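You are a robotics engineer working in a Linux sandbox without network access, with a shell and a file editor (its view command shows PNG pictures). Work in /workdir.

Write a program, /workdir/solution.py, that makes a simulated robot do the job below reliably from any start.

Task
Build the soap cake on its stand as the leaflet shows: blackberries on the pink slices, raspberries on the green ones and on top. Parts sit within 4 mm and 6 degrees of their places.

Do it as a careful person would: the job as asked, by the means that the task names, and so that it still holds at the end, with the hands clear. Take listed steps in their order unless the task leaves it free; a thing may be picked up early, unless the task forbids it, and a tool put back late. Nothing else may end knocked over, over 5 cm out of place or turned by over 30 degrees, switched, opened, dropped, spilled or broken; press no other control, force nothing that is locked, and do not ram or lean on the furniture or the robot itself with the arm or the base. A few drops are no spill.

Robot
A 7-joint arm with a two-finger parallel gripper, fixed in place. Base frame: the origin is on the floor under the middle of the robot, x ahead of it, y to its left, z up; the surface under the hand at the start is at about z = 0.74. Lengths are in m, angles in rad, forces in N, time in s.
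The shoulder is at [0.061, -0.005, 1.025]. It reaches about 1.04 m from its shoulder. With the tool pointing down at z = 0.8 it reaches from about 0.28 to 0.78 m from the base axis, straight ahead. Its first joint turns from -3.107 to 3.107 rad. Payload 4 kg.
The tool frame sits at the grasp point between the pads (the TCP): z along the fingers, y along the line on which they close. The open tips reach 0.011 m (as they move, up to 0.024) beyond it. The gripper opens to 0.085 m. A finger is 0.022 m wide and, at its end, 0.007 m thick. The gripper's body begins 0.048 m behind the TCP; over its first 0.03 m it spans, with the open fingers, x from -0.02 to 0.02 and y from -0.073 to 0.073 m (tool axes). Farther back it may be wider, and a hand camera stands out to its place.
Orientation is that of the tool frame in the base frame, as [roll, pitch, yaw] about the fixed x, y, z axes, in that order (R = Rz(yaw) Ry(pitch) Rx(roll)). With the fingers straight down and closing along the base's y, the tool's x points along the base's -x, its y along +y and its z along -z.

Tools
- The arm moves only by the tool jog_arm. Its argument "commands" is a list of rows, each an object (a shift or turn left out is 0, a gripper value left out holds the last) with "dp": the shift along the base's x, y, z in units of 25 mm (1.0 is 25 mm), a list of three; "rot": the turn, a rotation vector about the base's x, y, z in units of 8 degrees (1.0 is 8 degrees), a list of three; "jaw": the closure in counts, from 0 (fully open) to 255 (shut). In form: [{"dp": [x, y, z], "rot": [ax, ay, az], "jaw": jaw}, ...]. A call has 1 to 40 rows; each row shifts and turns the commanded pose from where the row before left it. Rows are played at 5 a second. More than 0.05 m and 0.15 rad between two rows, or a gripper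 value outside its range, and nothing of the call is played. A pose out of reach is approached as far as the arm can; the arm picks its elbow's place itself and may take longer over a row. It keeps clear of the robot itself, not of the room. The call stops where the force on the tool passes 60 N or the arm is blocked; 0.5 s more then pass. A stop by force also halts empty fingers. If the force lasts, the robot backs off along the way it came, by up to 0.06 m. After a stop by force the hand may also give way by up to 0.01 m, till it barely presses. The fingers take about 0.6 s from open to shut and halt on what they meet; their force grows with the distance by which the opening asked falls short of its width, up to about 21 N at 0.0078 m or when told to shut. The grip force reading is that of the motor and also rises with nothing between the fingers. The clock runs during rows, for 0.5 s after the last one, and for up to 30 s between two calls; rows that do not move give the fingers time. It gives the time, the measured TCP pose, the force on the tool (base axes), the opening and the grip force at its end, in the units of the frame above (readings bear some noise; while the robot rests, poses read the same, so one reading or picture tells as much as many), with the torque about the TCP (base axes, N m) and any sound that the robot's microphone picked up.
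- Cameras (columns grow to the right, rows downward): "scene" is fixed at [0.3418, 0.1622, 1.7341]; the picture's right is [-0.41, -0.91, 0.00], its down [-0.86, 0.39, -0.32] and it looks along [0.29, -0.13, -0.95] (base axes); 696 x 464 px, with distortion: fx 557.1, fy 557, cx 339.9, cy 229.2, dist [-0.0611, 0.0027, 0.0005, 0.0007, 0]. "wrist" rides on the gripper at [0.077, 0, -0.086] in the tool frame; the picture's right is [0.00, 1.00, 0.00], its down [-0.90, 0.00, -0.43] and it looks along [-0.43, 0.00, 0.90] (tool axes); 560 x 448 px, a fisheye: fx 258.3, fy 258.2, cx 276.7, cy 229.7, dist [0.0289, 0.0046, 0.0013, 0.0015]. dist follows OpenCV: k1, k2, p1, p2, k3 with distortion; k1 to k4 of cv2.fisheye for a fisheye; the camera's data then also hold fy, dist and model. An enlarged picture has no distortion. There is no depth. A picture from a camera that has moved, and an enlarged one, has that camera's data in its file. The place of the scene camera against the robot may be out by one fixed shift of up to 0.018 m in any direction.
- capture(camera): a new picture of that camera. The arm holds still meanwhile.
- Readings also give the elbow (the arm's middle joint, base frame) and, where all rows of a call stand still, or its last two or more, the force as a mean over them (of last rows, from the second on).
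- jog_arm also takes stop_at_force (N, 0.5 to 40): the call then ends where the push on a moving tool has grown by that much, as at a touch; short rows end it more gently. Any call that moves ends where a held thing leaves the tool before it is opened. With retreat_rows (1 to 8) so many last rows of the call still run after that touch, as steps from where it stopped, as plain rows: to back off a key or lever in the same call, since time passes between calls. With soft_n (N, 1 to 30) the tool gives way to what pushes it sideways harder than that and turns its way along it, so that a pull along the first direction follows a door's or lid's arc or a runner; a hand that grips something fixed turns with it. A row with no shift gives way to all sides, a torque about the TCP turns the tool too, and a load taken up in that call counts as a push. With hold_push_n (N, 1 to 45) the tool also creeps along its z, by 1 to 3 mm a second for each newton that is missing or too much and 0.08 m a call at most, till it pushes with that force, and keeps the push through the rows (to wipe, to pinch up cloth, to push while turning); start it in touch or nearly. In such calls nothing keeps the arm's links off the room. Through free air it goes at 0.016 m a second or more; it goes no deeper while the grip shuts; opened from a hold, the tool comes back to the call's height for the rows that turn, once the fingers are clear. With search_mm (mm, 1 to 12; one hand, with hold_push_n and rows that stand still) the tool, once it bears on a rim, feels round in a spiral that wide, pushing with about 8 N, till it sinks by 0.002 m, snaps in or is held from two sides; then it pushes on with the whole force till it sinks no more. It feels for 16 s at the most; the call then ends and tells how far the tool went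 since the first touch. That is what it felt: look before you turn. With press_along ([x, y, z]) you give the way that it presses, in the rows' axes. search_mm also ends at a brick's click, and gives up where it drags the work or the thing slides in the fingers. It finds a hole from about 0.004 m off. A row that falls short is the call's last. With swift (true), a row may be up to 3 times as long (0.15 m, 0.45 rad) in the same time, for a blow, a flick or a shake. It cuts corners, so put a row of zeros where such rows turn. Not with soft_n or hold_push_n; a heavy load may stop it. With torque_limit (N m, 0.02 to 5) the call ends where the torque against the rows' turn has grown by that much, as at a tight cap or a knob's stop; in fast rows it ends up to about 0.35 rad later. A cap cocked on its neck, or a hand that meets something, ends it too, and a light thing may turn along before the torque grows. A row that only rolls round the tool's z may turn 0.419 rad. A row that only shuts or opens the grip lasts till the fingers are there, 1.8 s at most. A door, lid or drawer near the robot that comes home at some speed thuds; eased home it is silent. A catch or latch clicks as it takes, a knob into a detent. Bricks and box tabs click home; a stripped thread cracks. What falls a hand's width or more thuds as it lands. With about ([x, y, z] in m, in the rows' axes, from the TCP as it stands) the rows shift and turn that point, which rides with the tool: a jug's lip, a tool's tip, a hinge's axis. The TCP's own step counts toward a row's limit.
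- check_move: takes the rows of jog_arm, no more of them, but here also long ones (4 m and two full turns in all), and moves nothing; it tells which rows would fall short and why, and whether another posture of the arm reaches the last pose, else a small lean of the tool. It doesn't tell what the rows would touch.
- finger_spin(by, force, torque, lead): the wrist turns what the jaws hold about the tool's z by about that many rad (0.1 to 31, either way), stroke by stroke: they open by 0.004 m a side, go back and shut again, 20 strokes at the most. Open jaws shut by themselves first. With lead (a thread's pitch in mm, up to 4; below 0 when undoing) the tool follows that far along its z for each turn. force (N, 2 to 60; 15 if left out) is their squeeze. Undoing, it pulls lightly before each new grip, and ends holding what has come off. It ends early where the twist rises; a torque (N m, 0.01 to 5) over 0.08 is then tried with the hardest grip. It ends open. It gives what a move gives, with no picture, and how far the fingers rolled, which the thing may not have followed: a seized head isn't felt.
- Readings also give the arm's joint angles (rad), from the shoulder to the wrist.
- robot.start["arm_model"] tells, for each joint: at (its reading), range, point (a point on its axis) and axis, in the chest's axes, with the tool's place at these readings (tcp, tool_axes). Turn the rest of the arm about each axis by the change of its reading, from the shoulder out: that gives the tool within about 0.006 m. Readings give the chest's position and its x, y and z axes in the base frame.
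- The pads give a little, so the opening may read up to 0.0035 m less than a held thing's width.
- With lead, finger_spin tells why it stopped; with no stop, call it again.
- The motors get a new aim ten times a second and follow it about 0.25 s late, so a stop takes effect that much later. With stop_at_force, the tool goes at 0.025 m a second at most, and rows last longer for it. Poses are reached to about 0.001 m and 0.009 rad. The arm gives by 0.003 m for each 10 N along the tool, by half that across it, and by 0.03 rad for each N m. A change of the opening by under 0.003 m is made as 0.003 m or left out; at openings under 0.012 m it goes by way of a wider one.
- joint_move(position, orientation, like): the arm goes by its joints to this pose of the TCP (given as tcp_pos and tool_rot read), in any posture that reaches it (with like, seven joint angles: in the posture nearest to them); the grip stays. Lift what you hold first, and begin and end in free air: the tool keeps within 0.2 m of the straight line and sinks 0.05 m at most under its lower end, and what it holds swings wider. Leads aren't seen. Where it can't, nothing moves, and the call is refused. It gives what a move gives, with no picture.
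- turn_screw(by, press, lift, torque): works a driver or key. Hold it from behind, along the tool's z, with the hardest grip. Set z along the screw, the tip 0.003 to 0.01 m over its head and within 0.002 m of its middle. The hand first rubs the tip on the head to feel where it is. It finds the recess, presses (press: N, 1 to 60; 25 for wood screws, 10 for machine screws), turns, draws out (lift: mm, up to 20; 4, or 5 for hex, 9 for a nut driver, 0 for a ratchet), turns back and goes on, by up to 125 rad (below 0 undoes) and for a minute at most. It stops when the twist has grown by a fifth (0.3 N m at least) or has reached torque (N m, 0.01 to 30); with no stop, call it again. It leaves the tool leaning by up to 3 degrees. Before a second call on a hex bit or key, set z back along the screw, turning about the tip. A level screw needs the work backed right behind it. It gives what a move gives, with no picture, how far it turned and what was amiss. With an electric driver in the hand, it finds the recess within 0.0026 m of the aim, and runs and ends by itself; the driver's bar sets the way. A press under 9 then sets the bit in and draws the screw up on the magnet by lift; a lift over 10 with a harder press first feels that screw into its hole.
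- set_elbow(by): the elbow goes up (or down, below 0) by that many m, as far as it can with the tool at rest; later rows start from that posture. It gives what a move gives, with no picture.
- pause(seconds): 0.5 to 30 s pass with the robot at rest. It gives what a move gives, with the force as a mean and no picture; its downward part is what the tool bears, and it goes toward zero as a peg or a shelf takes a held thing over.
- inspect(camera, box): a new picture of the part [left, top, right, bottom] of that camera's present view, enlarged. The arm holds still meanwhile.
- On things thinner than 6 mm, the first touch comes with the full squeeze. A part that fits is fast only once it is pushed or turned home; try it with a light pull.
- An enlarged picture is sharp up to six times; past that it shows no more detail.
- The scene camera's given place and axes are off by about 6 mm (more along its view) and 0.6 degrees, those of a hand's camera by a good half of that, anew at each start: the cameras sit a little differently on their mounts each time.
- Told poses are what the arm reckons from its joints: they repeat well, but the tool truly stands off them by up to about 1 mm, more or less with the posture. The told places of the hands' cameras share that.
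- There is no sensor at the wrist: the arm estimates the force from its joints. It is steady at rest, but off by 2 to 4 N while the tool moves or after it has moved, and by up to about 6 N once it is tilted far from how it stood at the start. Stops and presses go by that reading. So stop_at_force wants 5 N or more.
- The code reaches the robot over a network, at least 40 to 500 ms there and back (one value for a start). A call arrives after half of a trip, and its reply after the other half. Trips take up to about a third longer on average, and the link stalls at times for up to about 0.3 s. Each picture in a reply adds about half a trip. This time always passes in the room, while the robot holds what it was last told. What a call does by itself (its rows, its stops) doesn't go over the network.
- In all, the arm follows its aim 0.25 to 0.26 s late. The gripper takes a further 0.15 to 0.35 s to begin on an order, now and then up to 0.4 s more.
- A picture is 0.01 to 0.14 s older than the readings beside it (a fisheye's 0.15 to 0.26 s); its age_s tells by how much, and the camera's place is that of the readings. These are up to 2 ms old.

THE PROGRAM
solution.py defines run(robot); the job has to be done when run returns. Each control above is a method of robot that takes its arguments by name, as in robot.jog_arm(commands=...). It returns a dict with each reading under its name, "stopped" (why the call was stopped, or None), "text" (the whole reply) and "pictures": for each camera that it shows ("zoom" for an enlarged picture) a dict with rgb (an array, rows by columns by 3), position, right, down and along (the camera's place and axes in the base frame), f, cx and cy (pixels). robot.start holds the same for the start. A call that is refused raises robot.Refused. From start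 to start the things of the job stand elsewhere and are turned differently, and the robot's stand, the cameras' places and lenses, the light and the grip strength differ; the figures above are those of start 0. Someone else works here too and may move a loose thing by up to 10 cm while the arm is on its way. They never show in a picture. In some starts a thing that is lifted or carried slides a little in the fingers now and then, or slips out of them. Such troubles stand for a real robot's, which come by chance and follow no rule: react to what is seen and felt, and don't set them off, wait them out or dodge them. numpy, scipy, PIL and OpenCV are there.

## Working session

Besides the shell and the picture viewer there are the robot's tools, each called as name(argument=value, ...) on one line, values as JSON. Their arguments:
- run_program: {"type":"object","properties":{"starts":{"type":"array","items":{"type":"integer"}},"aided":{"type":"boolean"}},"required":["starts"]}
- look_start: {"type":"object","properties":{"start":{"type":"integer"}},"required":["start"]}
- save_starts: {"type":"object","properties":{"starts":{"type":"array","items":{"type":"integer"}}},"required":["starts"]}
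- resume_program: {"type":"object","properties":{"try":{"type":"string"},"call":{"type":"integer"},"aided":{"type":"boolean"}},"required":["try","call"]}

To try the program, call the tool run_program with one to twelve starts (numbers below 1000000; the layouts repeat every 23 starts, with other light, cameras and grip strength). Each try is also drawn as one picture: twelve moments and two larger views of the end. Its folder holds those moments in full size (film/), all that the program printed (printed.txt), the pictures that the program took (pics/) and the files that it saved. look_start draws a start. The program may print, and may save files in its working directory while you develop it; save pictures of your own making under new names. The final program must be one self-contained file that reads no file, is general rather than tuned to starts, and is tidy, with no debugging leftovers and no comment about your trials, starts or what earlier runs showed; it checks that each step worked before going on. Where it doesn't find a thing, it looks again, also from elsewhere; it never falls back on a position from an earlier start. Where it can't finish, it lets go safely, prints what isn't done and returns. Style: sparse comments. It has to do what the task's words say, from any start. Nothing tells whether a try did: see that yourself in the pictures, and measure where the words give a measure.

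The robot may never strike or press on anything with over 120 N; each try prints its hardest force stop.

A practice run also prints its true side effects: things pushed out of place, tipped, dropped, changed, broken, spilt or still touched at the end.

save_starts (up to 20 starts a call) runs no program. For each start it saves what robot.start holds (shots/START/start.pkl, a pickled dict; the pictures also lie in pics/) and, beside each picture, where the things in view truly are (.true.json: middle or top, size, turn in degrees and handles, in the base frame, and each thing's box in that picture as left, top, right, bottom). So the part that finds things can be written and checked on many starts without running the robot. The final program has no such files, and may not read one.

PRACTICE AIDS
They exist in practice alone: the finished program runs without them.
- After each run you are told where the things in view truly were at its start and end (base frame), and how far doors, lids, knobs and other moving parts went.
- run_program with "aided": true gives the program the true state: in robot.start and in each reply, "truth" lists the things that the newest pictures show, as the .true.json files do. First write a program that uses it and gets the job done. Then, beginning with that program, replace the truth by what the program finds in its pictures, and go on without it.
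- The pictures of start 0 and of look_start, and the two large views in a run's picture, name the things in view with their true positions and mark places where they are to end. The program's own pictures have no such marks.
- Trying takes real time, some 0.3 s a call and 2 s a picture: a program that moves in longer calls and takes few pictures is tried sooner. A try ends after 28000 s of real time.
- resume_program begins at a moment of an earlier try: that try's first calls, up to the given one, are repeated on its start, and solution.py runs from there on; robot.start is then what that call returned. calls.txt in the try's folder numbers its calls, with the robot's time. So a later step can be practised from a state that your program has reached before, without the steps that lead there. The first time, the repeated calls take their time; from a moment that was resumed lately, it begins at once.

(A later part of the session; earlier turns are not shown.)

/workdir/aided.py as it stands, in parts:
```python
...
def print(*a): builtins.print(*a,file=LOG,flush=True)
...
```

View /workdir/tmp/a.png

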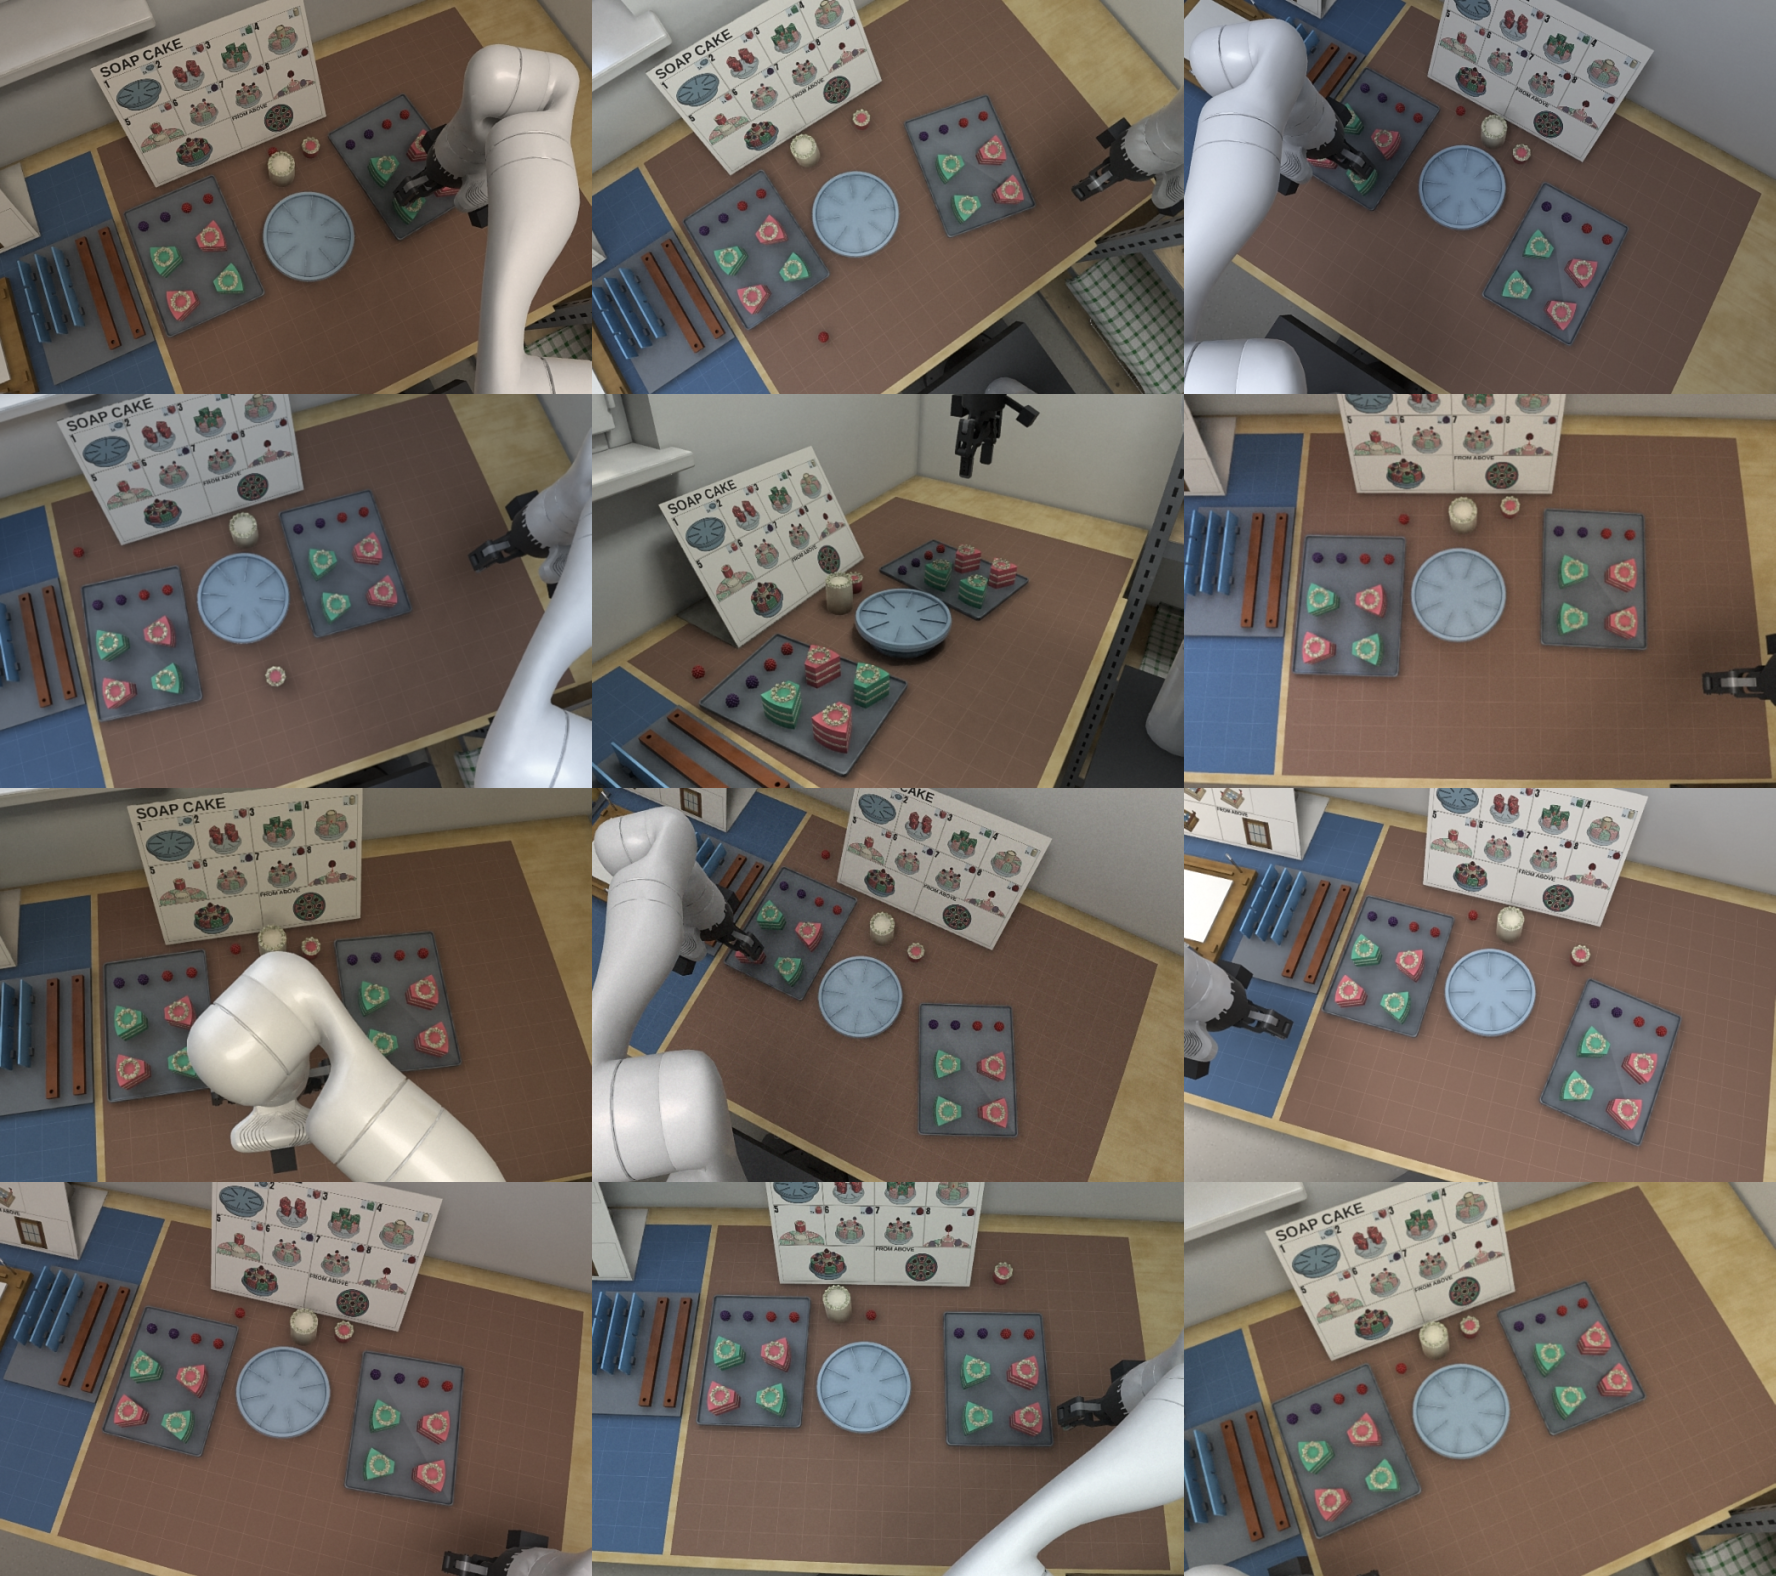

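View /workdir/tmp/b.png

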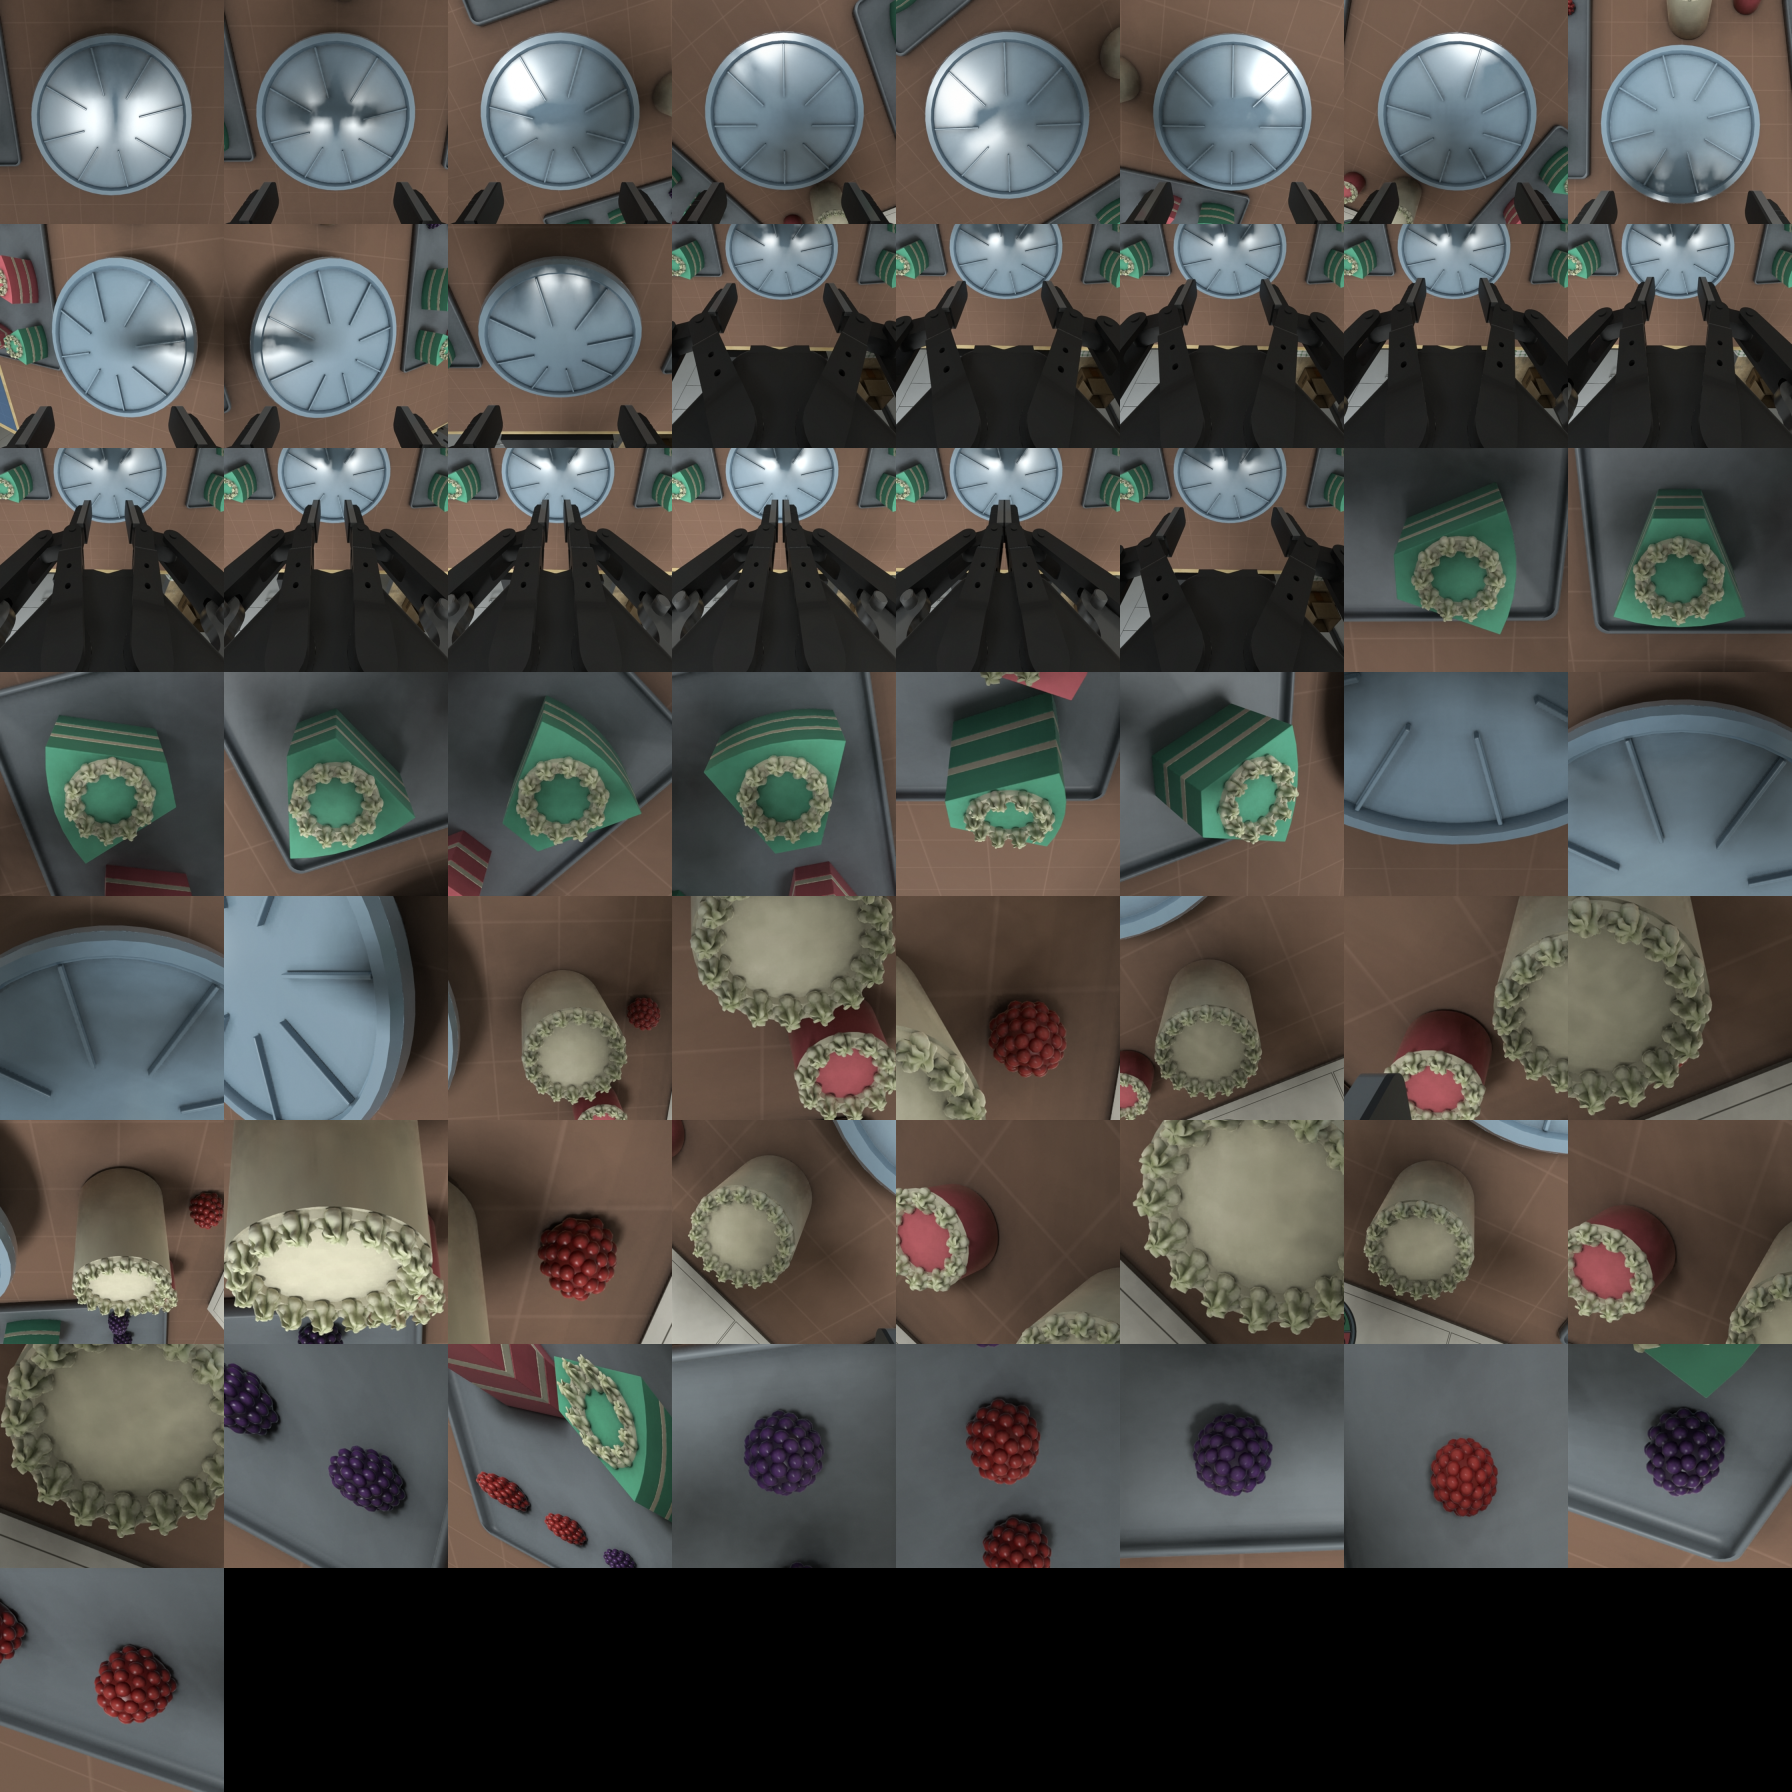

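```bash
cd /workdir && python3 - <<'E'
import json
for s in range(12):
    T=json.load(open(f'shots/{s}/pics/000_scene.true.json'))
    T=T if isinstance(T,list) else T.get('things',T)
    print(s,sorted({(t['name'][:9],tuple(t['foot_top_z'])) for t in T}))
E
cat > solution.py <<'E'
import numpy as np, pickle
from scipy.spatial.transform import Rotation as Rot
LOG=open('log.txt','w')
FLIP=np.diag([1.,-1,-1])
def wrap(a): return (a+np.pi)%(2*np.pi)-np.pi
def ori(c): return Rot.from_euler('ZYX',c[3:]).as_matrix()@FLIP
class A:
    def __init__(s,robot):
        s.r=robot; s.log=[]
        s.last=robot.joint_move(position=[0.5,0.0,1.05],orientation=[np.pi,0,0],like=[0,0.6,0,1.4,0,1.1,0])
    def now(s):
        e=Rot.from_matrix(Rot.from_euler('xyz',s.last['tool_rot']).as_matrix()@FLIP).as_euler('ZYX')
        return np.r_[s.last['tcp_pos'],e]
    def go(s,c,hold=0):
        a=s.now(); c=np.array(c,float)
        n=max(1,int(np.ceil(max(np.linalg.norm((c-a)[:3])/0.035,np.linalg.norm((c-a)[3:])/0.13))))
        W=np.linspace(a,c,n+1); rows=[{'dp':list((b-a)[:3]/0.025),'rot':list(Rot.from_matrix(ori(b)@ori(a).T).as_rotvec()/np.radians(8))} for a,b in zip(W,W[1:])]+[{}]*hold
        s.last=s.r.jog_arm(commands=rows)
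        print('go',np.round(c,3),np.round((s.now()-c)*1000,1),s.last['stopped'],s.last['joint angles'],file=LOG,flush=True)
    def zoom(s,box,tag):
        r=s.r.inspect(camera='wrist',box=[int(b) for b in box])
        s.log.append(dict(tag=tag,tcp=r.get('tcp_pos',s.last['tcp_pos']),rot=r.get('tool_rot',s.last['tool_rot']),w=s.last['grip_width'],box=box,pic=r['pictures']['zoom'],truth=r.get('truth'),keys=list(r)))
    def look(s,P,rad,tag=''):
        R=ori(s.now()); c=s.now()[:3]+R@[0.077,0,-0.086]
        M=R@np.array([[0,1,0],[-.9035,0,-.4286],[-.4286,0,.9035]]).T
        q=(np.array(P)-c)@M; d=np.linalg.norm(q)
        th=np.arccos(q[2]/d); uv=q[:2]/max(1e-9,np.linalg.norm(q[:2]))*th*(1+0.029*th*th)*258.3+[276.7,229.7]
        h=258.3*np.arctan(rad/d)
        return s.zoom([max(0,uv[0]-h),max(0,uv[1]-h),min(560,uv[0]+h),min(448,uv[1]+h)],tag=tag)
def run(robot):
    a=A(robot)
    for x,y in [(0.46,0.15),(0.62,0.32),(0.70,0.05),(0.64,-0.28),(0.46,-0.25)]:
        a.go([x,y,1.05,0,-0.44,0],1); a.zoom([117,50,437,370],'survey')
    T=[t for l in a.log for t in l['truth']]+robot.start['truth']
    S=np.array([t for t in T if t['name']=='cake stand'][0]['centre']); S[2]=0.79
    for psi,lean,d,off in [(0,0,0.24,0),(0,0.44,0.2,0.1),(1.2,0,0.2,0.1),(2.4,0,0.24,0),(0,-0.1,0.17,0.15),(-1.2,0,0.2,0.1),(-2.4,0,0.24,0)]:
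        c=np.r_[0,0,0,psi,-lean,0]; R=ori(c); b=0.443-off
        c[:3]=S-R@([0.077,0,-0.086]+d*np.array([-np.sin(b),0,np.cos(b)]))
        a.go(c,1); a.look(S,0.115,'stand')
    g=a.now()
    for k in range(4): a.go(g+[0.002,0.001,-0.002,0.01,0,0])
    for k in range(4): a.go(g+[0.002,0.001,-0.008,0.01,0,0])
    for k in range(4): a.go(g+[0.05,0.001,0.02,0.5,0,0])
    pickle.dump(dict(log=a.log,truth=T),open('log.pkl','wb'))
E
```

```text
0 [('big soap ', (0.744, 0.765)), ('cake stan', (0.74, 0.792)), ('green cak', (0.744, 0.798)), ('pink cake', (0.744, 0.798)), ('soap blac', (0.744, 0.765))]
1 [('big soap ', (0.744, 0.765)), ('cake stan', (0.74, 0.792)), ('green cak', (0.744, 0.798)), ('pink cake', (0.744, 0.798)), ('soap blac', (0.744, 0.765))]
2 [('big soap ', (0.744, 0.765)), ('cake stan', (0.74, 0.792)), ('green cak', (0.744, 0.798)), ('pink cake', (0.744, 0.798)), ('soap blac', (0.744, 0.765))]
3 [('big soap ', (0.744, 0.765)), ('cake stan', (0.74, 0.792)), ('green cak', (0.744, 0.798)), ('pink cake', (0.744, 0.798)), ('soap blac', (0.744, 0.765))]
4 [('big soap ', (0.744, 0.765)), ('cake stan', (0.74, 0.792)), ('green cak', (0.744, 0.798)), ('pink cake', (0.744, 0.798)), ('soap blac', (0.744, 0.765))]
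5 [('big soap ', (0.744, 0.765)), ('cake stan', (0.74, 0.792)), ('green cak', (0.744, 0.798)), ('pink cake', (0.744, 0.798)), ('soap blac', (0.744, 0.765))]
6 [('big soap ', (0.744, 0.765)), ('cake stan', (0.74, 0.792)), ('green cak', (0.744, 0.798)), ('pink cake', (0.744, 0.798)), ('soap blac', (0.744, 0.765))]
7 [('big soap ', (0.744, 0.765)), ('cake stan', (0.74, 0.792)), ('green cak', (0.744, 0.798)), ('pink cake', (0.744, 0.798)), ('soap blac', (0.744, 0.765))]
8 [('big soap ', (0.744, 0.765)), ('cake stan', (0.74, 0.792)), ('green cak', (0.744, 0.798)), ('pink cake', (0.744, 0.798)), ('soap blac', (0.744, 0.765))]
9 [('big soap ', (0.744, 0.765)), ('cake stan', (0.74, 0.792)), ('green cak', (0.744, 0.798)), ('pink cake', (0.744, 0.798)), ('soap blac', (0.744, 0.765))]
10 [('big soap ', (0.744, 0.765)), ('cake stan', (0.74, 0.792)), ('green cak', (0.744, 0.798)), ('pink cake', (0.744, 0.798)), ('soap blac', (0.744, 0.765))]
11 [('big soap ', (0.744, 0.765)), ('cake stan', (0.74, 0.792)), ('green cak', (0.744, 0.798)), ('pink cake', (0.744, 0.798)), ('soap blac', (0.744, 0.765))]
```

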